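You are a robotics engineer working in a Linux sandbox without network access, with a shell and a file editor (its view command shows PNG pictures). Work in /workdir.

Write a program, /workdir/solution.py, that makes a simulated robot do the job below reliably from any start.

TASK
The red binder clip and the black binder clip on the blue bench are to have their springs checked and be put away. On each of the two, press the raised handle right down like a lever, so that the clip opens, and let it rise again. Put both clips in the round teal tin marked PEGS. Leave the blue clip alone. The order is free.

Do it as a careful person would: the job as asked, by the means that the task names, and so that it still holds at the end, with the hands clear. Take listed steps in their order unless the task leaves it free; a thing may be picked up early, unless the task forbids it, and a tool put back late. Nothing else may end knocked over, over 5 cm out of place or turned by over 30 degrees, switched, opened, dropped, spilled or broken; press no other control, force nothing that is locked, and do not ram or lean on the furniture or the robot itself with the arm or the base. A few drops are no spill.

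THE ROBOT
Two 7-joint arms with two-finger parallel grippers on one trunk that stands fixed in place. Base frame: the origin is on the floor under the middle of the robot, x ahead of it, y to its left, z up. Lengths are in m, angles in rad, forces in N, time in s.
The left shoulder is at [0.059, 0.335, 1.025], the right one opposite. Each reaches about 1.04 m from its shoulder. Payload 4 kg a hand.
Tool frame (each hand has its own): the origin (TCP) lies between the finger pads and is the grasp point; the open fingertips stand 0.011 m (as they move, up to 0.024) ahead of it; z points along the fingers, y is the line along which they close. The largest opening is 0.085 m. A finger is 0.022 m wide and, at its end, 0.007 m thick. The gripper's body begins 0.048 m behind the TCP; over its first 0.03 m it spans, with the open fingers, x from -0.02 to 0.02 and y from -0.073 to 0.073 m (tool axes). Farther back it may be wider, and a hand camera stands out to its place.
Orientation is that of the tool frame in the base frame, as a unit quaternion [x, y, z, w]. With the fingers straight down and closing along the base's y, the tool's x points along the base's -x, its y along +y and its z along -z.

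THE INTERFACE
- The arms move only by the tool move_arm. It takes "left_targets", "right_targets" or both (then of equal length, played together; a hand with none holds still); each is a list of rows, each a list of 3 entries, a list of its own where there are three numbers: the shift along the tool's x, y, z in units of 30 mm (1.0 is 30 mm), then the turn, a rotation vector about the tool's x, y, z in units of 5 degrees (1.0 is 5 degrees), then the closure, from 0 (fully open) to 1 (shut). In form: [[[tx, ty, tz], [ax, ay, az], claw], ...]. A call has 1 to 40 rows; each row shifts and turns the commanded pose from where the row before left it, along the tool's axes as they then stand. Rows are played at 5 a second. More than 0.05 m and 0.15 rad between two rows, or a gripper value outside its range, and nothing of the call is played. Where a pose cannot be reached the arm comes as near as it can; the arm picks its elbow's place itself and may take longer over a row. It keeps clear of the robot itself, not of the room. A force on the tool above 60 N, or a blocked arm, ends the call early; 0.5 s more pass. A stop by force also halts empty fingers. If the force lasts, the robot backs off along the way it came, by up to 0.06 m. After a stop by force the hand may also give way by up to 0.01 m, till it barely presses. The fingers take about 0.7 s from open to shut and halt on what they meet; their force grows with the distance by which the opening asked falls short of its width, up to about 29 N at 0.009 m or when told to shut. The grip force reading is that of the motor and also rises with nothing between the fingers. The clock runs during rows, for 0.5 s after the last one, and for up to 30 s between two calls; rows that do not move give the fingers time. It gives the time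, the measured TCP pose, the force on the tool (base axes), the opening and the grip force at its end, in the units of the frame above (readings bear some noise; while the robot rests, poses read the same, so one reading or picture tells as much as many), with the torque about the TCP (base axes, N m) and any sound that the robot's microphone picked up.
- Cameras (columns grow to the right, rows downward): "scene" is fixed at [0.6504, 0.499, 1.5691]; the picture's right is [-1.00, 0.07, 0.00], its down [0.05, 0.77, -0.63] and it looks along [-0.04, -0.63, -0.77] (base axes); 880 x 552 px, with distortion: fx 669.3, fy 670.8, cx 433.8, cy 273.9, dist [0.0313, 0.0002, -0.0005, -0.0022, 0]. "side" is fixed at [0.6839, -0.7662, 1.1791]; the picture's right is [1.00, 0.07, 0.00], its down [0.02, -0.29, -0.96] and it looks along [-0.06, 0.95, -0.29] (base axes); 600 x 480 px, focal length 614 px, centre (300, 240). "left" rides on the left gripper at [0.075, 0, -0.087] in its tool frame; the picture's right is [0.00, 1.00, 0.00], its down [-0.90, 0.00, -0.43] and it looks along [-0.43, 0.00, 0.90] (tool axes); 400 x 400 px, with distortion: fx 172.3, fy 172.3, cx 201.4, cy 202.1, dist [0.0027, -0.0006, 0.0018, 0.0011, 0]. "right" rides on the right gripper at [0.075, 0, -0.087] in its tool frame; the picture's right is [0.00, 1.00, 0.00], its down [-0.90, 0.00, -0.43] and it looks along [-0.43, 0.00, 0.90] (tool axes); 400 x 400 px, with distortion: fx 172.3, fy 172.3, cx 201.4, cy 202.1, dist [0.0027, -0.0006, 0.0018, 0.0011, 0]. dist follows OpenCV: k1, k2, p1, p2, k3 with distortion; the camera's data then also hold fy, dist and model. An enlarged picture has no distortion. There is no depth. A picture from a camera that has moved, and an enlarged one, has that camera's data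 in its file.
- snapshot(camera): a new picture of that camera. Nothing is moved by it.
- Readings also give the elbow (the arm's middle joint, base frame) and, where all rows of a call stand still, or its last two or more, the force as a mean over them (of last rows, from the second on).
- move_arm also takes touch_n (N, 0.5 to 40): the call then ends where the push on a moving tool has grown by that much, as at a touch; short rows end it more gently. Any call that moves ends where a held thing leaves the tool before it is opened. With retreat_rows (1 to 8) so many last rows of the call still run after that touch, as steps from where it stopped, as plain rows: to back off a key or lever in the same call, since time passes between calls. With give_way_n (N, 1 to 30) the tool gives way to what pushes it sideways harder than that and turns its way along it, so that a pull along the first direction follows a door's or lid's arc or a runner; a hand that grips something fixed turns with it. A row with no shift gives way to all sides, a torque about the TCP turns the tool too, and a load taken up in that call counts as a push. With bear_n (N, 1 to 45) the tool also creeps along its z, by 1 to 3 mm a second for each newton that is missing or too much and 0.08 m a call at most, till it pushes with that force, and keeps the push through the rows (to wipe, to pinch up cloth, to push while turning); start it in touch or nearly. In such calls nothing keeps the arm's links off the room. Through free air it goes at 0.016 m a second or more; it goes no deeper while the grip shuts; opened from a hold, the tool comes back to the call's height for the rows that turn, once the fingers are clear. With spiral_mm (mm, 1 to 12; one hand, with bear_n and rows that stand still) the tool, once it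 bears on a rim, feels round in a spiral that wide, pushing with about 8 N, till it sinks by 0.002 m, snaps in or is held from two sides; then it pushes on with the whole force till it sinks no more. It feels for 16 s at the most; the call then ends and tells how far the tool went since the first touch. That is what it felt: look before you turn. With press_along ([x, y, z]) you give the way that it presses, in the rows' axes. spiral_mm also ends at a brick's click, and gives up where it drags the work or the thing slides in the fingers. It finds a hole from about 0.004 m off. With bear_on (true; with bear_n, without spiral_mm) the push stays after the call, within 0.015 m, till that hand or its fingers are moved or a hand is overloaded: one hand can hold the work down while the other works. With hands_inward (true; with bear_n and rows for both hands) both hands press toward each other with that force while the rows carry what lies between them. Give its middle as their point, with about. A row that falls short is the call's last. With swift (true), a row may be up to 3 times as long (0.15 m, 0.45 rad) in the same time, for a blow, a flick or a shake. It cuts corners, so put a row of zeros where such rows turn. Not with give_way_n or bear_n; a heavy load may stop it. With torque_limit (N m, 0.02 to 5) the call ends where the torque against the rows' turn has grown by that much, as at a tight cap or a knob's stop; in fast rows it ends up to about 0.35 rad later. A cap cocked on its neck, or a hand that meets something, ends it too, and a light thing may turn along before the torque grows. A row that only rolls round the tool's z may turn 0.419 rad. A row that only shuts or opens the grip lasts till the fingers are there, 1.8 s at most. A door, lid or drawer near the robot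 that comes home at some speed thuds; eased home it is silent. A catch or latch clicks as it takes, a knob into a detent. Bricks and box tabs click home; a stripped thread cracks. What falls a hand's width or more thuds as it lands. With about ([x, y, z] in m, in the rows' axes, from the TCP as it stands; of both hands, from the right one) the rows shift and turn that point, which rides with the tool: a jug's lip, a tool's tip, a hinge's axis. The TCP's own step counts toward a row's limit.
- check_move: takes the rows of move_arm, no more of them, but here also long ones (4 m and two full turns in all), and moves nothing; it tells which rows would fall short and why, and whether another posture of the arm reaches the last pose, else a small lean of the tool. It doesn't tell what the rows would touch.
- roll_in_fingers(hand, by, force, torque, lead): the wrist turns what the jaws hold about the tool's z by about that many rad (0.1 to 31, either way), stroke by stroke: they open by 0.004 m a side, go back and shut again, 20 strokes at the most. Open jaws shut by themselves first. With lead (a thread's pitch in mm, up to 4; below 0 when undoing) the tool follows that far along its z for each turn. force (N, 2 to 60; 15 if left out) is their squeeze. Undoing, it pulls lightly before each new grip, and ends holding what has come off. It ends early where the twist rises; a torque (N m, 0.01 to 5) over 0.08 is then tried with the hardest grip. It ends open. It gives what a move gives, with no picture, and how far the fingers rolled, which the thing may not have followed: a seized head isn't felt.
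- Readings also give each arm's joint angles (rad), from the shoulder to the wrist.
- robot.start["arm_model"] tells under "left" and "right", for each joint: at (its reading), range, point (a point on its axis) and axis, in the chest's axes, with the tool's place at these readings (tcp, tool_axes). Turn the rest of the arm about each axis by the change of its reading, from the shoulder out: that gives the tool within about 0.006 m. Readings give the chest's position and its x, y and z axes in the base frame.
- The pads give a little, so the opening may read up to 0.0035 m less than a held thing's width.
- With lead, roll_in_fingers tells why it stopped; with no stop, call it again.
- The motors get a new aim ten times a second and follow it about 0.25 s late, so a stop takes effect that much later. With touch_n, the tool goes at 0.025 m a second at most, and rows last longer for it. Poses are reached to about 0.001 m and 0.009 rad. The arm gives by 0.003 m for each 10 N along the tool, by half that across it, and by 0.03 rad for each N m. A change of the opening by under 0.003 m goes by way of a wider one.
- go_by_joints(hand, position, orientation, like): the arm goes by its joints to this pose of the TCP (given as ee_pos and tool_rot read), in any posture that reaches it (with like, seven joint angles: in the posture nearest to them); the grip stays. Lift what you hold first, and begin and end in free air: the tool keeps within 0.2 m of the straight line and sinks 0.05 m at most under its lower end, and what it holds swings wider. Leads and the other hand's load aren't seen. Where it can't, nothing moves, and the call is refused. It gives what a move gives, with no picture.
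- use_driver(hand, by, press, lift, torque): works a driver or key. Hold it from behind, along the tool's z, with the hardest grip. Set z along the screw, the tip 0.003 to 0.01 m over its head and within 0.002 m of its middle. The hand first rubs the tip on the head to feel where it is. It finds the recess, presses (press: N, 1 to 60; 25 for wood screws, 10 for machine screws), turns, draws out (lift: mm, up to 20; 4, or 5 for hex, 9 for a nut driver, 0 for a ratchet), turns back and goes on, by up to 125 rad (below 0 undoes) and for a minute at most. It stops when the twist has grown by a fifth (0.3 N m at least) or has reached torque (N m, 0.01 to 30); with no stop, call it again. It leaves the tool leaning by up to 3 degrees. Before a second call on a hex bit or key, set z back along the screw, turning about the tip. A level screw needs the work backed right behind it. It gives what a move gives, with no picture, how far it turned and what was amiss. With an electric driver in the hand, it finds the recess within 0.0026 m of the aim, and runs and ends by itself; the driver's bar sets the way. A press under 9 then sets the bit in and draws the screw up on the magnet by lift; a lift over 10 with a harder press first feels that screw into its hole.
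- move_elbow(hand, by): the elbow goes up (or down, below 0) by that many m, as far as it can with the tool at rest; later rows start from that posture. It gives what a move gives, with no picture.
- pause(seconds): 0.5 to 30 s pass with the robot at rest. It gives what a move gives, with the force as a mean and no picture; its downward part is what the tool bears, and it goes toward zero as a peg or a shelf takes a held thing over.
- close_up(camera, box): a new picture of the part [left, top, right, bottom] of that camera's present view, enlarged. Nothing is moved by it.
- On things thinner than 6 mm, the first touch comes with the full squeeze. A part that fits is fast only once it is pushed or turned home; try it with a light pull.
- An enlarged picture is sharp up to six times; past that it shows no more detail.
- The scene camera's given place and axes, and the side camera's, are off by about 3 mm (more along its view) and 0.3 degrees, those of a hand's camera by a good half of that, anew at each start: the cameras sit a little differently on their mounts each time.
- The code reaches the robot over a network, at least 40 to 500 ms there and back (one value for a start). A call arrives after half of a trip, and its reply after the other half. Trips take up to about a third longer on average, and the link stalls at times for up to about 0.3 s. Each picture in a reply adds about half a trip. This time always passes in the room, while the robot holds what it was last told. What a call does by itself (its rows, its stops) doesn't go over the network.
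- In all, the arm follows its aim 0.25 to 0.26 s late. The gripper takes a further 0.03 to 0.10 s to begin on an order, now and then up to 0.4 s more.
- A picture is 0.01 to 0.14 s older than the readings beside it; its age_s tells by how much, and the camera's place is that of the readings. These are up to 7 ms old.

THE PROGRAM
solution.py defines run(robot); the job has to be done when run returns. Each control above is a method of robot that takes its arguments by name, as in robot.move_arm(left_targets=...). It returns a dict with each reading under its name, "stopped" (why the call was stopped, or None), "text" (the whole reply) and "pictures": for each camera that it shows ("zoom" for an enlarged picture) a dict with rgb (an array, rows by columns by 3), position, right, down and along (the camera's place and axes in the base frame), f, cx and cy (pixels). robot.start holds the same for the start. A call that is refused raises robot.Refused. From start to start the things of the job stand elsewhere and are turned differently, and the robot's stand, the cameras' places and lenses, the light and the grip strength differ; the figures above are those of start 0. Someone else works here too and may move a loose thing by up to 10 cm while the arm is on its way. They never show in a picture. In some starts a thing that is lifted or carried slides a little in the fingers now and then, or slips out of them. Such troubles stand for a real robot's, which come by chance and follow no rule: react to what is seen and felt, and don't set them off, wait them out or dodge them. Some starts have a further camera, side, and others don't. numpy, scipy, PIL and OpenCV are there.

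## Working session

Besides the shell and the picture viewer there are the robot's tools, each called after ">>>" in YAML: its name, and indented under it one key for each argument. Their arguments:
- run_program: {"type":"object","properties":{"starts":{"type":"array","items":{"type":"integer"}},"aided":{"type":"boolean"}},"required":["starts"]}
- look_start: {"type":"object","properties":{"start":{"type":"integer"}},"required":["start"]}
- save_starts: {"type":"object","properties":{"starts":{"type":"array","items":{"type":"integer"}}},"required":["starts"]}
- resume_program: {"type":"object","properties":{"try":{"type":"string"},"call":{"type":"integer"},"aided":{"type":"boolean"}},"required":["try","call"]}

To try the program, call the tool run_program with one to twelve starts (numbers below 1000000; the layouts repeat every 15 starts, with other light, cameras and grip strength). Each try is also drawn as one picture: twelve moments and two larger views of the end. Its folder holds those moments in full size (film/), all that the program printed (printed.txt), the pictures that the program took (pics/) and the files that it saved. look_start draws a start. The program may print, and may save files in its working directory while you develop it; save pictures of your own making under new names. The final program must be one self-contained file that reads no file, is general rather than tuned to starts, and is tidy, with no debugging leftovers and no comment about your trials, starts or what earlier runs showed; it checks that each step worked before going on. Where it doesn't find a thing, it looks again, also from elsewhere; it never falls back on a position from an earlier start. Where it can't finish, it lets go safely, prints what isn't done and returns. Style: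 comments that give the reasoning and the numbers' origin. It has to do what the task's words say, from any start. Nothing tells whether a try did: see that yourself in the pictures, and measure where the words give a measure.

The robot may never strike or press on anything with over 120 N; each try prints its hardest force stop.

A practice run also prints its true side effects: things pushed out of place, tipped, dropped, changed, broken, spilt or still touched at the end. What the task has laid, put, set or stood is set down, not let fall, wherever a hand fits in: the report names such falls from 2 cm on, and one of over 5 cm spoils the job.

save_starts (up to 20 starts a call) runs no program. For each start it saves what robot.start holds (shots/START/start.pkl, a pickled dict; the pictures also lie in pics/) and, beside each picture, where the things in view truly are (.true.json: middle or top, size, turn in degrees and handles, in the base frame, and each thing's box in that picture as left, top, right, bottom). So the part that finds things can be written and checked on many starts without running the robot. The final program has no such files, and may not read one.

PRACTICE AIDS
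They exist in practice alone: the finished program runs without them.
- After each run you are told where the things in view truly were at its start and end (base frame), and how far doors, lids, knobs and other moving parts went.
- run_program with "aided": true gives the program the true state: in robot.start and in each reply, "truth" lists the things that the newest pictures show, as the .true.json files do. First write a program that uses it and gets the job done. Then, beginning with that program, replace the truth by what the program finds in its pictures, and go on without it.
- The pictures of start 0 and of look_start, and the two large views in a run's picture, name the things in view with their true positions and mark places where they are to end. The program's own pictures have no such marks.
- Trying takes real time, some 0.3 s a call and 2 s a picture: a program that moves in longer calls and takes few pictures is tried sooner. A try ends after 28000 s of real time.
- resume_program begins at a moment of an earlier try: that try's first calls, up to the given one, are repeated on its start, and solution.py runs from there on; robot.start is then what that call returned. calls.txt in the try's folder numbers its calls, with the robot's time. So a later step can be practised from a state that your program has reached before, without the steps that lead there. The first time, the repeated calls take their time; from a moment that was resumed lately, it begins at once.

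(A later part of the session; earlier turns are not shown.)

```bash
cd /workdir && ls && wc -l src/*.py && cat build.sh && cat src/a_geom.py && diff -r src src_v4
```

```text
base.py
build.sh
cal.pkl
collect.py
cols.pkl
dev.py
exp1.py
exp2.py
exp3.py
exp4.py
exp5.py
exp6.py
exp7.py
faults.py
faults2.py
faults3.py
hooks.py
lg.sh
meas.py
mont.py
par.pkl
pics
r1.txt
r2.txt
rooms.pkl
runs
shots
show.py
sol_022.py
sol_v2.py
solution.py
src
src_v1
src_v2
src_v3
src_v4
st.py
start0
t_blue.py
t_cal.py
t_col.py
t_fit.py
t_fit2.py
t_h.py
t_hard.py
t_hard2.py
t_par.py
t_par2.py
t_plan.py
t_rand.py
t_rooms.py
t_spots.py
t_tin.py
t_tin2.py
t_tinfit.py
t_tinviews.py
t_x.py
tinviews.pkl
   91 src/a_geom.py
  132 src/b_view.py
   90 src/c_find.py
  199 src/d_clip.py
  142 src/e_room.py
  286 src/f_plan.py
  465 src/g_job.py
 1405 total
#!/bin/bash
cd /workdir; cat src/*.py > solution.py; [ "$1" = final ] || cat hooks.py >> solution.py; python3 -c "import solution"; wc -l solution.py
"""Checks the springs of the red and the black binder clip and puts both in the tin.

A clip that stands on its end has no raised handle to press down, so it is first laid on
its face on a free spot. Shut fingertips then press the handle until it sinks no further
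and let it rise. Last the clip is taken by its body and set down in the tin.
"""
import collections
import functools
import itertools

import cv2
import numpy as np
from scipy import ndimage, optimize
from scipy.spatial.transform import Rotation

DEG = np.pi / 180
UP = np.array([0.0, 0.0, 1.0])

# The robot, from its description and its arm model.
SHOULDER = {"left": np.array([0.059, 0.335, 1.025]), "right": np.array([0.059, -0.335, 1.025])}
UPPER_ARM, FOREARM = 0.421, 0.314
WRIST = 0.3095            # from the TCP back to the wrist's middle
STRETCH = 0.725           # from shoulder to wrist, 0.01 m short of the straight arm
FOLDED = 0.45             # nearer than this the arm gets in its own way
WIDEST = 0.085
CAMERA = np.array([0.075, 0, -0.087])

# The part of the bench that the arms reach, and things on it as measured in pictures.
WORK_LOW, WORK_HIGH = (0.48, -0.42), (1.16, 0.45)
BENCH_GUESS = 0.76        # only to start from; the height is measured
TALLEST = 0.19            # the bottles are up to 0.17 m high
TIN_RADIUS, TIN_HEIGHT, TIN_FLOOR = 0.06, 0.052, 0.004


# --------------------------------------------------------------------- poses
# A pose is a 4 x 4 matrix. Lengths are in m unless a table says mm.

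def turn(vector):
    return Rotation.from_rotvec(vector).as_matrix()


def turn_vector(matrix):
    return Rotation.from_matrix(matrix).as_rotvec()


def pose(rotation, position):
    T = np.zeros(np.broadcast_shapes(np.shape(rotation)[:-2], np.shape(position)[:-1]) + (4, 4))
    T[..., :3, :3], T[..., :3, 3], T[..., 3, 3] = rotation, position, 1
    return T


def shifted(T, by):
    return pose(T[..., :3, :3], T[..., :3, 3] + by)


def backed(T, by):
    """Drawn back along the fingers."""
    return shifted(T, -by * T[..., :3, 2])


def apply(T, points):
    return points @ T[:3, :3].T + T[:3, 3]


def apart(A, B):
    """Distance and angle between two poses."""
    return np.linalg.norm(A[:3, 3] - B[:3, 3]), np.linalg.norm(turn_vector(A[:3, :3].T @ B[:3, :3]))


def wrap(angle):
    return (angle + np.pi) % (2 * np.pi) - np.pi


def heading(angle):
    return np.stack([np.cos(angle), np.sin(angle)], -1)


def tool_rotation(twist, lean):
    """Fingers down with the camera toward `twist`, then leant so that they point
    toward the level vector `lean` by its length in rad."""
    return turn([lean[1], -lean[0], 0]) @ turn(twist * UP) @ np.diag([1.0, -1.0, -1.0])


def twist_and_lean(T):
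    level = np.hypot(T[..., 0, 2], T[..., 1, 2])
    lean = T[..., :2, 2] * (np.arctan2(level, -T[..., 2, 2]) / np.maximum(level, 1e-9))[..., None]
    return np.arctan2(T[..., 1, 0] + T[..., 0, 1], T[..., 0, 0] - T[..., 1, 1]), lean


def bearing(side, point):
    return np.arctan2(point[..., 1] - SHOULDER[side][1], point[..., 0] - SHOULDER[side][0])
diff -r src/f_plan.py src_v4/f_plan.py
11d10
< SKEWS = {"standing": (0, -18, 18, -35, 35), "lying": (0,)}
55a55
>     spot = apply(T, np.array([-0.016, 0, 0] if rest == "standing" else [-0.018, -0.0115, 0]))
57,60c57,58
<     for skew, flip, pitch, roll in itertools.product(SKEWS[rest], (0, np.pi), PITCHES, ROLLS):
<         R = turn(skew * DEG * UP) @ turn([roll * DEG, 0, 0]) @ tool_rotation(flip, [pitch * DEG, 0])
<         # Askew, the pads sit nearer the body, so that they turn the clip square as they shut.
<         spot = apply(T, np.array([-0.011 if skew else -0.016, 0, 0] if rest == "standing" else [-0.018, -0.0115, 0]))
---
>     for flip, pitch, roll in itertools.product((0, np.pi), PITCHES, ROLLS):
>         R = turn([roll * DEG, 0, 0]) @ tool_rotation(flip, [pitch * DEG, 0])
68,69c66
<         firm = rest == "standing" or abs(roll) < 20
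<         costs.append((pitch / 30) ** 2 + (roll / 9) ** 2 + (skew / 12) ** 2 if firm else np.inf)
---
>         costs.append(np.inf if rest == "lying" and abs(roll) > 20 else (pitch / 30) ** 2 + (roll / 9) ** 2)
```

```bash
cd /workdir && cat src/b_view.py src/c_find.py
```

```text
# ------------------------------------------------------------------ pictures

class View:
    """A picture and its camera. `mount` is the camera's correction, shared by all its views."""

    def __init__(self, camera, picture, mount):
        self.camera, self.mount = camera, mount
        self.rgb = np.asarray(picture["rgb"], np.float32)
        axes = np.column_stack([picture["right"], picture["down"], picture["along"]])
        self.given = pose(Rotation.from_matrix(axes).as_matrix(), picture["position"])
        self.focal = np.array([picture["f"], picture.get("fy", picture["f"])])
        self.centre = np.array([picture["cx"], picture["cy"]])
        self.dist = np.array(picture.get("dist", np.zeros(5)), float)
        self.size = np.array(self.rgb.shape[1::-1])

    @property
    def place(self):
        return self.given @ pose(turn(self.mount[3:]), self.mount[:3])

    def project(self, points):
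        """Pixels of the points, and whether the picture shows them."""
        T = self.place
        local = (points - T[:3, 3]) @ T[:3, :3]
        depth = np.maximum(local[..., 2], 1e-3)
        x, y = np.clip(local[..., 0] / depth, -3, 3), np.clip(local[..., 1] / depth, -3, 3)
        k1, k2, p1, p2, _ = self.dist
        r2 = x * x + y * y
        radial = 1 + k1 * r2 + k2 * r2 * r2
        bent = np.stack([x * radial + 2 * p1 * x * y + p2 * (r2 + 2 * x * x),
                         y * radial + 2 * p2 * x * y + p1 * (r2 + 2 * y * y)], -1)
        pixels = bent * self.focal + self.centre
        shown = np.all((pixels > 1) & (pixels < self.size - 2), -1)
        if self.camera != "scene":
            # The fingertips stand 0.08 under the axis of a hand camera; lower down it sees the gripper.
            shown &= y < 0.07 + 0.2 * np.clip(np.abs(x) - 0.5, 0, 1)
        return pixels, shown

    def sample(self, points, image=None):
        """Colours (or values of `image`) at a two-dimensional array of points."""
        pixels, shown = self.project(points)
        image = self.rgb if image is None else image
        return cv2.remap(image, pixels.astype(np.float32), None, cv2.INTER_LINEAR,
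                         borderMode=cv2.BORDER_REPLICATE), shown

    def rays(self, points):
        """Directions to the points, in the camera's own axes."""
        T = self.place
        return (points - T[:3, 3]) @ T[:3, :3]

    def hit(self, rays, z):
        """Where rays in the camera's own axes meet the level z."""
        T = self.place
        way = rays @ T[:3, :3].T
        return T[:3, 3] + way * (z - T[2, 3]) / way[..., 2:]


class Grid:
    """Level points `step` apart between two corners; the first index runs along x."""

    def __init__(self, low, high, step):
        self.low, self.step = np.array(low, float), step
        self.xy = np.stack(np.meshgrid(*[np.arange(a, b, step) for a, b in zip(low, high)], indexing="ij"), -1)
        self.shape = self.xy.shape[:2]

    def at(self, z):
        return np.dstack([self.xy, np.full(self.shape, z)])

    def index(self, points):
        cells = np.rint((points[..., :2] - self.low) / self.step).astype(int)
        return tuple(np.clip(cells[..., k], 0, self.shape[k] - 1) for k in (0, 1))


def blur(image, sigma):
    return cv2.GaussianBlur(image, (0, 0), sigma)


def calibrate(views, mounts, level):
    """The cameras sit some mm off their given places, and a handle is only 13 mm wide.
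    The cloth's print has to fall on the same spot of the bench from every view: fit
    the mounts (in place) and the bench's height, about `level`, to that. Returns the height."""
    grid = Grid(WORK_LOW, WORK_HIGH, 0.002)
    prints = []
    for view in views:
        rgb, shown = view.sample(grid.at(level))
        # Leaves and flowers stand out in the red share, whatever the light.
        share = rgb[..., 0] / (rgb.sum(-1) + 30)
        cloth = blur(cloth_like(rgb).astype(np.float32), 6) > 0.5
        prints.append((blur(share, 1), cloth & ndimage.minimum_filter(shown, 25)))
    matches = []
    for i, j in itertools.combinations(range(len(views)), 2):
        (a, good_a), (b, good_b) = prints[i], prints[j]
        mask = ndimage.binary_erosion(good_a & good_b) & np.pad(np.ones(np.subtract(grid.shape, 36), bool), 18)
        corners = cv2.goodFeaturesToTrack(a, 25, 0.05, 15, mask=mask.astype(np.uint8), blockSize=7)
        pairs = []
        for col, row in np.zeros((0, 2), int) if corners is None else corners[:, 0].astype(int):
            fit = cv2.matchTemplate(b[row - 17:row + 18, col - 17:col + 18], a[row - 9:row + 10, col - 9:col + 10],
                                    cv2.TM_CCOEFF_NORMED)
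            r, c = np.unravel_index(fit.argmax(), fit.shape)
            if fit[r, c] > 0.88 and 0 < r < 16 and 0 < c < 16:
                shift = [r - 8 + peak(fit[r - 1:r + 2, c]), c - 8 + peak(fit[r, c - 1:c + 2]), 0]
                spot = np.append(grid.xy[row, col], level)
                pairs.append((spot, spot + grid.step * np.array(shift)))
        if pairs:
            pairs = np.array(pairs)
            matches.append((views[i], views[i].rays(pairs[:, 0]), views[j], views[j].rays(pairs[:, 1])))
    # Stated errors of a mount: 3 mm (more along the view) and 0.3 degrees, half of it on a hand.
    spread = np.concatenate([np.array([0.003, 0.003, 0.006] + [0.3 * DEG] * 3) * (1 if name == "scene" else 0.6)
                             for name in mounts] + [[0.01]])

    def misfit(values):
        for k, mount in enumerate(mounts.values()):
            mount[:] = (values * spread)[6 * k:6 * k + 6]
        z = level + values[-1] * spread[-1]
        gaps = [(a.hit(rays_a, z) - b.hit(rays_b, z))[:, :2].ravel() for a, rays_a, b, rays_b in matches]
        return np.concatenate([gap / 0.001 for gap in gaps] + [values])

    best = optimize.least_squares(misfit, np.zeros(len(spread)), loss="soft_l1").x
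    misfit(best)
    return level + best[-1] * spread[-1]


def peak(three):
    """Offset of the top of a parabola through three values."""
    return 0.5 * (three[0] - three[2]) / min(three[0] - 2 * three[1] + three[2], -1e-6)


def cloth_like(rgb):
    """The cloth's ground is a strong cyan-blue: little red, green a little under blue."""
    red, green, blue = np.moveaxis(rgb, -1, 0)
    return (red < 0.45 * blue) & (green > 0.55 * blue) & (green < 1.15 * blue) & (blue > 45)


# ------------------------------------------------------- finding the things

FLAT = 0.015              # the bare cloth's relief is about 0.005, a clip's 0.03 to 0.13
FINE = Grid(np.subtract(WORK_LOW, 0.03), np.add(WORK_HIGH, 0.03), 0.002)


def find_tin(views, level, low=WORK_LOW, high=WORK_HIGH):
    """Middle of the tin and a score from 0 to 1: at the height of its rim every view has
    an edge along the same circle, with no cloth inside."""
    grid = Grid(np.subtract(low, 0.07), np.add(high, 0.07), 0.002)
    x, y = np.mgrid[-35:36, -35:36] * grid.step
    radius, angle = np.hypot(x, y), np.arctan2(y, x)
    ring = np.exp(-0.5 * ((radius - TIN_RADIUS + 0.001) / 0.0012) ** 2)
    ring /= ring.sum()
    disc = (radius < TIN_RADIUS - 0.006) / np.sum(radius < TIN_RADIUS - 0.006)

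    def gather(image, kernel):
        return cv2.filter2D(image.astype(np.float32), -1, kernel, borderType=cv2.BORDER_CONSTANT)

    along, across, seen, cloth = np.zeros((4,) + grid.shape)
    for view in views:
        rgb, shown = view.sample(grid.at(level + TIN_HEIGHT))
        dx, dy = np.gradient(blur(np.log(rgb + 15), 0.7), axis=(0, 1))
        # Edge directions as double angles, all edges above the grain counting alike.
        weight = shown / ((dx * dx + dy * dy).sum(-1) + 0.003)
        along += (dx * dx - dy * dy).sum(-1) * weight
        across += 2 * (dx * dy).sum(-1) * weight
        seen += shown
        cloth += cloth_like(rgb) & shown
    edge = gather(along, ring * np.cos(2 * angle)) + gather(across, ring * np.sin(2 * angle))
    score = edge / (gather(seen, ring) + 0.3) * (1 - gather(cloth, disc) / (gather(seen, disc) + 0.1))
    best = np.unravel_index(score.argmax(), grid.shape)
    return grid.xy[best], score[best]


def median_of(values, seen):
    """The median over the first axis, of the values that were seen."""
    ordered, count = np.sort(np.where(seen, values, np.inf), 0), seen.sum(0, keepdims=True)
    middle = np.take_along_axis(ordered, (count - 1) // 2, 0) + np.take_along_axis(ordered, count // 2, 0)
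    return np.where(count > 0, middle / 2, 0)[0].astype(np.float32)


def lightness(rgb):
    """Red, black and dark blue things all lack the cloth's green and blue."""
    return np.log(rgb[..., 1] + rgb[..., 2] + 20)


def relief(views, level):
    """How much the views differ at the height of the bench: print and shadows look the same
    from everywhere (under FLAT), whatever stands on the bench does not."""
    details, seen = [], []
    for view in views:
        rgb, shown = view.sample(FINE.at(level))
        light = lightness(rgb)
        details.append(blur(light, 1) - cv2.medianBlur((40 * light).astype(np.uint8), 21).astype(np.float32) / 40)
        seen.append(ndimage.minimum_filter(shown, 7))
    common = median_of(np.array(details), np.array(seen))
    # A view may be one cell off, and glare may flatten its contrast.
    high, low = ndimage.maximum_filter(common, 3), ndimage.minimum_filter(common, 3)
    differences = []
    for detail, shown in zip(details, seen):
        gain = blur(detail * common * shown, 15) / (blur(common * common * shown, 15) + 1e-4)
        detail = detail / gain.clip(0.4, 2)
        differences.append(blur(np.maximum(detail - high, low - detail).clip(0), 3))
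    return median_of(np.array(differences), np.array(seen))


def isolated(image, half):
    """By how much a spot exceeds every straight stroke through it, `half` cells to each side."""
    ends = np.rint(half * heading(np.arange(8) * np.pi / 8)).astype(int)
    strokes = [cv2.line(np.zeros((2 * half + 1,) * 2, np.uint8), tuple(half - end), tuple(half + end), 1)
               for end in ends]
    return image - np.max([cv2.morphologyEx(image, cv2.MORPH_OPEN, stroke) for stroke in strokes], 0)


def clip_spots(views, level, rough):
    """Where clips may be, likeliest first: small things that stand by themselves in the
    relief `rough`, with flat bench around, and are dark at half a clip's height."""
    dark, seen = np.zeros((2,) + FINE.shape)
    for view in views:
        rgb, shown = view.sample(FINE.at(level + 0.010))
        dark += np.minimum(isolated(-lightness(blur(rgb, 1)), 10), 1) * shown
        seen += shown
    score = (ndimage.maximum_filter(isolated(np.log(rough + 0.01), 14), 9) + 2 * blur(dark / (seen + 0.7), 1)
             + 2 * blur((rough < FLAT).astype(np.float32), 12))
    inside = np.all((FINE.xy >= WORK_LOW) & (FINE.xy <= WORK_HIGH), -1)
    tops = (score == ndimage.maximum_filter(score, 21)) & inside
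    return FINE.xy[tops][np.argsort(-score[tops])]
```

```bash
cd /workdir && cat src/d_clip.py src/e_room.py
```

```text
# ------------------------------------------------------------------ the clip
# Its frame: origin in the middle of the back, x to the mouth, z along the hinge. Sizes are
# read from enlarged pictures (mm): a wedge, and on each face a wire loop that is the handle.

BODY = np.array([[x, side * y, end * 12.5] for x, y in ((0, 6.2), (20, 1.0))
                 for side in (1, -1) for end in (1, -1)]) / 1000
WIRE = np.array([[18, 1.9, 7.5], [-8, 8.9, 3.3], [-17, 11.3, 6.5],
                 [-17, 11.3, -6.5], [-8, 8.9, -3.3], [18, 1.9, -7.5]]) / 1000
CORE = np.array([0.007, 0, 0])
WEDGE = 15 * DEG
BULK, BULK_RADIUS = np.array([[0.006, 0, 0], [-0.012, 0, 0]]), 0.017       # two balls that enclose it

Clip = collections.namedtuple("Clip", "rest xy yaw")
Sight = collections.namedtuple("Sight", "score clip redness blueness")
SURE, FAIR, LIKELY = 0.6, 0.52, 0.42      # clips fit with 0.55 to 0.8, other things with up to 0.53
IN_SHADE = 0.44                           # in the tin clips fit with 0.49 to 0.7, its bare floor with under 0.41


def alike(a, b):
    """Whether two fits show the same clip at the same place; each is good to 1.5 mm and 2 degrees."""
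    return a.rest == b.rest and np.linalg.norm(a.xy - b.xy) < 0.005 and abs(wrap(a.yaw - b.yaw)) < 9 * DEG


def clip_pose(rest, xy, yaw, level):
    """Pose of a clip whose body's middle is over xy. It is "standing" on a three-cornered
    end, or "lying" on its +y face with the other handle raised."""
    if rest == "standing":
        R, height = np.eye(3), 0.0125
    else:
        R, height = turn([0, WEDGE, 0]) @ turn([-np.pi / 2, 0, 0]), 0.0052
    R = turn(yaw * UP) @ R
    return pose(R, np.append(xy, level + height) - R @ CORE)


def clip_marks(view, T):
    """What the view should show of a clip at T: for its wires, its outline and its inside,
    pixels, the direction across each (rad) and weights that add up to one."""
    eye = (view.place[:3, 3] - T[:3, 3]) @ T[:3, :3]
    corners = view.project(apply(T, np.vstack([BODY, WIRE, WIRE * [1, -1, 1]])))[0]
    hull = cv2.convexHull(corners[:8].astype(np.float32))[:, 0]

    def along(starts, ends, count):
        steps = ends - starts
        parts = (np.arange(count) + 0.5) / count
        points = (starts[:, None] + steps[:, None] * parts[:, None]).reshape(-1, starts.shape[1])
        return (points, np.repeat(np.arctan2(steps[:, 0], -steps[:, 1]), count),
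                np.repeat(np.linalg.norm(steps, axis=1), count))

    wires = [along(corners[k:k + 5], corners[k + 1:k + 6], 6) for k in (8, 14)]
    pixels, normals, weights = (np.concatenate(part) for part in zip(*wires))
    # A wire is hidden where it lies inside the outline and its face is turned away.
    away = np.repeat([(eye - WIRE[0] * [1, s, 1]) @ [np.sin(WEDGE), s * np.cos(WEDGE), 0] < 0 for s in (1, -1)], 30)
    sides = np.roll(hull, -1, 0) - hull
    offsets = pixels[:, None] - hull
    inside = np.all(sides[:, 0] * offsets[..., 1] - sides[:, 1] * offsets[..., 0] > 0, 1)
    weights = weights * ~(away & inside)
    outline = along(hull, np.roll(hull, -1, 0), 5)
    middle = hull.mean(0)
    inner = np.vstack([middle + share * (hull - middle) for share in (0.35, 0.7)])
    return [(pixels, normals, weights / weights.sum()), (outline[0], outline[1], outline[2] / outline[2].sum()),
            (inner, np.zeros(len(inner)), np.full(len(inner), 1 / len(inner)))]


class Evidence:
    """Maps from 0 to 1 of thin lines, edges (both by direction) and darkness around a spot of a view."""
    DIRECTIONS, SCALE, HALF = 12, 2500, 160      # 2.5 px a mm, 64 mm to each side
    SHARES = (0.5, 0.35, 0.15)                   # the wires tell a clip best from the print

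    def __init__(self, view, spot):
        self.view = view
        self.middle = view.project(spot)[0]
        self.zoom = self.SCALE * view.rays(spot)[2] / view.focal[0]
        size = (2 * self.HALF,) * 2
        warp = np.column_stack([self.zoom * np.eye(2), self.HALF - self.zoom * self.middle])
        rgb = cv2.warpAffine(blur(view.rgb, max(0.5, 0.5 / self.zoom)), warp, size, borderMode=cv2.BORDER_REPLICATE)
        image = np.log(rgb + 15)

        def moved(source, by):
            return cv2.warpAffine(source, np.column_stack([np.eye(2), by]), size, borderMode=cv2.BORDER_REPLICATE)

        lines, edges = [], []
        for angle in np.arange(self.DIRECTIONS) * np.pi / self.DIRECTIONS:
            across, way = heading(angle), heading(angle + np.pi / 2)
            smooth = sum(moved(image, k * way) for k in (-4, -2, 0, 2, 4)) / 5
            # A line differs from both of its sides in the same way, an edge from one side only.
            line = np.max([((smooth - moved(smooth, d * across)) * (smooth - moved(smooth, -d * across))).sum(-1)
                           for d in (2.5, 4.5)], 0).clip(0)
            edge = np.square(moved(smooth, 1.2 * across) - moved(smooth, -1.2 * across)).sum(-1)
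            lines.append(np.sqrt(line) / (np.sqrt(line) + 0.3))
            edges.append(np.sqrt(edge) / (np.sqrt(edge) + 0.3))
        light = np.log(rgb[..., 1] + rgb[..., 2] + 20)
        dark = np.clip(np.median(light) - light, 0, 0.8) / 0.8
        # Grain and print answer in all directions; only what stands out from that counts.
        self.maps = [(np.array(m) - 0.7 * np.min(m, 0)).astype(np.float32) for m in (lines, edges)] + [dark[None]]
        self.wide = [ndimage.maximum_filter(m, (1, 5, 5)) for m in self.maps]

    def cells(self, pixels, normals, count):
        return np.rint(normals * count / np.pi).astype(int) % count, (pixels - self.middle) * self.zoom + self.HALF

    def parts(self, T):
        values = []
        for maps, (pixels, normals, weights) in zip(self.maps, clip_marks(self.view, T)):
            layer, at = self.cells(pixels, normals, len(maps))
            values.append(weights @ ndimage.map_coordinates(maps, [layer, at[:, 1], at[:, 0]], order=1))
        return np.array(values)

    def score(self, T):
        return self.parts(T) @ self.SHARES

    def sweep(self, T, shifts):
        """Rough scores for T moved by each of the level shifts."""
        spot = apply(T, CORE)
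        moves = np.rint((self.view.project(spot + shifts)[0] - self.view.project(spot)[0]) * self.zoom).astype(int)
        width, total = 2 * self.HALF, 0
        for maps, share, (pixels, normals, weights) in zip(self.wide, self.SHARES, clip_marks(self.view, T)):
            layer, at = self.cells(pixels, normals, len(maps))
            first = (layer * width + np.rint(at[:, 1]).astype(int)) * width + np.rint(at[:, 0]).astype(int)
            total += share * weights @ maps.take(first[:, None] + moves @ [1, width], mode="clip")
        return total


def fit_clip(view, xy, level, reach=0.025):
    """The clip within `reach` of xy that fits an enlarged view best."""
    evidence = Evidence(view, np.append(xy, level + 0.01))
    shifts = Grid([-reach] * 2, [reach] * 2, 0.0012).at(0).reshape(-1, 3)
    yaws, unit, results = np.arange(60) * 6 * DEG, np.array([0.001, 0.001, 3 * DEG]), []

    def misfit(step, rest, start):
        x, y, yaw = start + step * unit
        return -evidence.score(clip_pose(rest, [x, y], yaw, level))

    for rest in ("standing", "lying"):
        rough = np.array([evidence.sweep(clip_pose(rest, xy, yaw, level), shifts) for yaw in yaws])
        best = rough.max(1)
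        tops = np.flatnonzero(best == ndimage.maximum_filter1d(best, 5, mode="wrap"))
        for k in tops[np.argsort(-best[tops])][:3]:
            start = np.append(xy + shifts[rough[k].argmax(), :2], yaws[k])
            fit = optimize.minimize(misfit, np.zeros(3), (rest, start), "Nelder-Mead", options=dict(
                initial_simplex=np.vstack([-0.4 * np.ones(3), np.eye(3)]), xatol=0.1, fatol=0.002))
            found = start + fit.x * unit
            results.append((-fit.fun, Clip(rest, found[:2], wrap(found[2]))))
    score, clip = max(results, key=lambda result: result[0])
    return Sight(score, clip, *tint(view, clip_pose(*clip, level)))


def redness(rgb):
    return (rgb[..., 0] - rgb[..., 1]) / (rgb[..., 0] + rgb[..., 1] + 20)


def tint(view, T):
    """How red and how blue the body at T is. Its best-lit tenth tells most; blue is judged
    against the cloth around it, which takes out the light and the camera's cast."""
    hull = cv2.convexHull(np.rint(view.project(apply(T, BODY))[0]).astype(np.int32))
    body = cv2.fillConvexPoly(np.zeros(view.rgb.shape[:2], np.uint8), hull, 1)
    if not body.any():
        return 0.0, 0.0
    rgb = blur(view.rgb, 1)
    cloth = rgb[cloth_like(rgb) & (cv2.dilate(body, np.ones((81, 81), np.uint8)) > body)]
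    _, green, blue = np.median(cloth, 0) if len(cloth) > 200 else (0, 115, 135)
    rgb = rgb[body > 0]
    return np.percentile(redness(rgb), 90), np.percentile(rgb[:, 2] / blue - rgb[:, 1] / green, 90)


def colour_of(sight):
    """Limits halfway between the kinds: redness is over 0.15 or under 0, blueness over 0.15 or under 0.1."""
    return "red" if sight.redness > 0.075 else "blue" if sight.blueness > 0.125 else "black"


def by_colour(sights):
    """The clips that were seen, by name. Of two dark ones, the bluer is the blue one in any light."""
    clips = {colour_of(sight): sight.clip for sight in sorted(sights, key=lambda sight: sight.score)}
    dark = sorted((sight for sight in sights if colour_of(sight) != "red"), key=lambda sight: sight.blueness)
    if len(dark) == 2:
        clips["black"], clips["blue"] = dark[0].clip, dark[1].clip
    return clips


def clips_in_tin(view, tin, level):
    """The clips that a view shows on the tin's floor. They are told by their shape, as red is
    nearly black in the wall's shade. A fit farther out than 0.043 m is the wall itself."""
    seeds = tin + 0.024 * heading((np.arange(4) + 0.5) * np.pi / 2)
    sights, clips = [fit_clip(view, xy, level + TIN_FLOOR, 0.02) for xy in seeds], []
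    for score, clip, _, _ in sorted(sights, key=lambda sight: -sight.score):
        if (score > IN_SHADE and np.linalg.norm(clip.xy - tin) < 0.043
                and all(np.linalg.norm(clip.xy - other.xy) > 0.018 for other in clips)):
            clips.append(clip)
    return clips


def red_in_tin(view, tin, level):
    """Whether a view shows a red patch in the tin, a fifth of a clip's face or more."""
    grid, eye, height = Grid(tin - 0.07, tin + 0.07, 0.001), view.place[:3, 3], TIN_FLOOR + 0.008
    rgb, shown = view.sample(grid.at(level + height))
    at_rim = grid.xy + (eye[:2] - grid.xy) * (TIN_HEIGHT - height) / (eye[2] - level - height)
    for xy in (grid.xy, at_rim):
        shown &= np.linalg.norm(xy - tin, axis=-1) < TIN_RADIUS - 0.004
    return opened((redness(blur(rgb, 1)) > 0.15) & shown, 3).sum() * grid.step ** 2 > 0.01 ** 2


# ------------------------------------------------------- what is in the way

def disc(cells):
    return cv2.getStructuringElement(cv2.MORPH_ELLIPSE, (cells | 1,) * 2)


def opened(mask, cells):
    """The mask without its parts narrower than so many cells."""
    return cv2.morphologyEx(mask.astype(np.uint8), cv2.MORPH_OPEN, disc(cells), borderType=cv2.BORDER_REPLICATE) > 0


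def bare_bench(view, level, tin, grid):
    """The cells of the bench that the view sees with nothing before them."""
    rgb, shown = view.sample(grid.at(level))
    red, green, blue = np.moveaxis(blur(rgb, 0.7), -1, 0)
    cloth = cloth_like(rgb) & shown
    if cloth.sum() < 500:
        return np.zeros(grid.shape, bool)
    # Dark green things come near the cloth's colour, but are greener or darker than its shaded part.
    hue = green / (blue + 1)
    cloth &= (blue > 120) | ((hue < np.percentile(hue[cloth], 30) + 0.07) & (blue > 0.6 * np.percentile(blue[cloth], 20)))
    bare = cloth | ((green > 50) & (green > 1.05 * red) & (green > 1.5 * blue) & shown)
    # Gaps no larger than a flower (30 mm) count as bench; the clips are added by their fits.
    labels, _ = ndimage.label(opened(~bare, 5))
    small = [max(rows.stop - rows.start, cols.stop - cols.start) * grid.step < 0.036
             for rows, cols in ndimage.find_objects(labels)]
    bare = np.array([True] + small)[labels]
    # The tin's wall has the cloth's colour.
    eye = view.place[:3, 3]
    for height in np.linspace(0, TIN_HEIGHT, 4):
        scale = (eye[2] - level) / (eye[2] - level - height)
        bare &= np.linalg.norm(grid.xy - eye[:2] - (tin - eye[:2]) * scale, axis=-1) > TIN_RADIUS * scale
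    return np.pad(opened(bare, 5)[1:-1, 1:-1], 1)


def height_map(views, level, tin, rough):
    """How high things stand over each cell of the work area. Where a view sees the bench,
    nothing is on that ray; a column is solid up to its lowest point that two views find free."""
    grid = Grid(WORK_LOW, WORK_HIGH, 0.004)
    wider = Grid(np.subtract(WORK_LOW, 0.15), np.add(WORK_HIGH, 0.15), 0.002)
    steps = np.arange(0, TALLEST, 0.005)
    free = np.zeros((len(steps),) + grid.shape, int)
    for view in views:
        bare, eye = bare_bench(view, level, tin, wider), view.place[:3, 3]
        for k, height in enumerate(steps[steps < eye[2] - level - 0.05]):
            free[k] += bare[wider.index(eye[:2] + (grid.xy - eye[:2]) / (1 - height / (eye[2] - level)))]
    heights = np.where((free >= 2).any(0), steps[(free >= 2).argmax(0)], TALLEST)
    rough = rough[FINE.index(grid.xy)]
    # Glare hides the cloth too, but has no relief.
    heights[(ndimage.maximum_filter(rough, 9) < 2 * FLAT) & (heights < 0.06) & (free[0] > 0)] = 0
    # No cloth shows past wide things, so they seem tall. Where no view has cloth over 0.1 m and
    # there is little relief, it is a mat or a sheet; before the first cloth it is the floor.
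    low = (cv2.dilate(opened(free[0] == 0, 25).astype(np.uint8), disc(7)) > 0) & ~opened(rough > 3 * FLAT, 7)
    low[:np.argmax((heights == 0).mean(1) > 0.3) + 3] = True
    heights[low] = np.minimum(heights[low], 0.02)
    heights[np.linalg.norm(grid.xy - tin, axis=-1) < TIN_RADIUS + 0.012] = 0
    return grid, cv2.morphologyEx(heights, cv2.MORPH_OPEN, disc(3))


def fingertip(opening):
    """How far the fingertips stand ahead of the TCP: 24 mm shut, 23 half open, 11 open."""
    return 0.024 - 0.013 * (opening / WIDEST) ** 3.5


@functools.lru_cache
def hand_balls(opening):
    """The gripper, its camera and the wrist as balls (x, y, z, radius in the tool frame),
    measured in mm from side views of the hand."""
    w, tip = 500 * opening, 1000 * fingertip(opening)

    def block(xs, ys, zs, radius):
        return [(x, y, z, radius) for x in xs for y in ys for z in zs]

    def link(xs, start, end, radius):
        return [(x, y, z, radius) for x in xs for y, z in np.linspace(start, end, 6)]

    elbow = (54 + 0.3 * w, -66 - 0.4 * min(w, 25))
    finger = (block((-7.5, 0, 7.5), [w + 3.5], np.linspace(-14, tip - 3.5, 6), 3.5)
              + block((-4.5, 4.5), [w + 10.5], np.linspace(-14, tip - 8.5, 5), 3.5)
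              + link((-14, 14), (w + 7, -24), (13, -70), 6)
              + link((-7, 7), (w + 25, -25), elbow, 7)
              + block((-7, 7), [w + 15], [-19], 7) + block((-6, 6), [48], [-82], 9))
    rest = (block((-10, 10), (-32, -11, 11, 32), (-60, -76, -92), 11)
            + [(26 * np.cos(a), 26 * np.sin(a), -112, 13) for a in np.arange(10) * np.pi / 5]
            + block([0], [0], range(-135, -230, -20), 39) + block([0], [0], range(-240, -330, -25), 48)
            + block([-41], (-9, 9), (-91, -109), 13)
            + [(83, 0, -99, 21), (58, 0, -118, 14)] + block((48, 68), (-32, -11, 11, 32), [-150], 15))
    return np.vstack([finger, np.multiply(finger, [1, -1, 1, 1]), rest]) / 1000


def clip_balls(T):
    """The corners of a clip at T, as balls."""
    return np.column_stack([apply(T, np.vstack([BODY, WIRE, WIRE * [1, -1, 1]])), np.zeros(20)])


def lowest(poses, balls):
    return (poses[..., 2, :3] @ balls[:, :3].T - balls[:, 3]).min(-1) + poses[..., 2, 3]


class Room:
    """What stands on the bench: the tin and the clips by their shapes, the rest by its height."""

    def __init__(self, views, level, tin):
        self.level, self.tin, self.clips = level, tin, {}
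        self.rough = relief(views, level)
        self.grid, self.heights = height_map(views, level, tin, self.rough)
        self.forget_clips()

    def forget_clips(self):
        """Takes the traces of the known clips out of the maps, since those are going to move."""
        for clip in self.clips.values():
            self.heights[(np.linalg.norm(self.grid.xy - clip.xy, axis=-1) < 0.028) & (self.heights < 0.06)] = 0
            self.rough[np.linalg.norm(FINE.xy - clip.xy, axis=-1) < 0.035] = 0
        self.flat_around = ndimage.distance_transform_edt(self.rough < 2 * FLAT) * FINE.step
        solid = np.arange(0.002, TALLEST + 0.08, self.grid.step) < self.heights[..., None]
        self.distance = ((ndimage.distance_transform_edt(~solid) - 0.5) * self.grid.step).astype(np.float32)

    def gaps(self, points, but=None):
        """Distance from points to the nearest thing, the bench and the clip `but` aside."""
        up = points[..., 2] - self.level
        layer = np.clip((up / self.grid.step).astype(int), 0, self.distance.shape[2] - 1)
        gap = self.distance[self.grid.index(points) + (layer,)]
        # Nothing is known of what stands to the sides of the work area.
        gap = np.minimum(gap, np.minimum(points[..., 1] - WORK_LOW[1], WORK_HIGH[1] - points[..., 1]))
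        from_wall = np.linalg.norm(points[..., :2] - self.tin, axis=-1) - TIN_RADIUS + 0.001
        gap = np.minimum(gap, np.hypot(from_wall, np.maximum(up - TIN_HEIGHT, 0)) - 0.001)
        for colour, clip in self.clips.items():
            if colour != but:
                for middle in apply(clip_pose(*clip, self.level), BULK):
                    gap = np.minimum(gap, np.linalg.norm(points - middle, axis=-1) - BULK_RADIUS)
        return gap

    def clearance(self, poses, balls, but=None):
        """The least gap of the balls, for each tool pose."""
        points = balls[:, :3] @ np.swapaxes(poses[..., :3, :3], -1, -2) + poses[..., None, :3, 3]
        return (self.gaps(points, but) - balls[:, 3]).min(-1)

    def in_sight(self, eye, spot, but=None):
        line = spot + (eye - spot) * np.linspace(0.1, 1, 60)[:, None]
        return self.gaps(line, but).min() > 0.012
```

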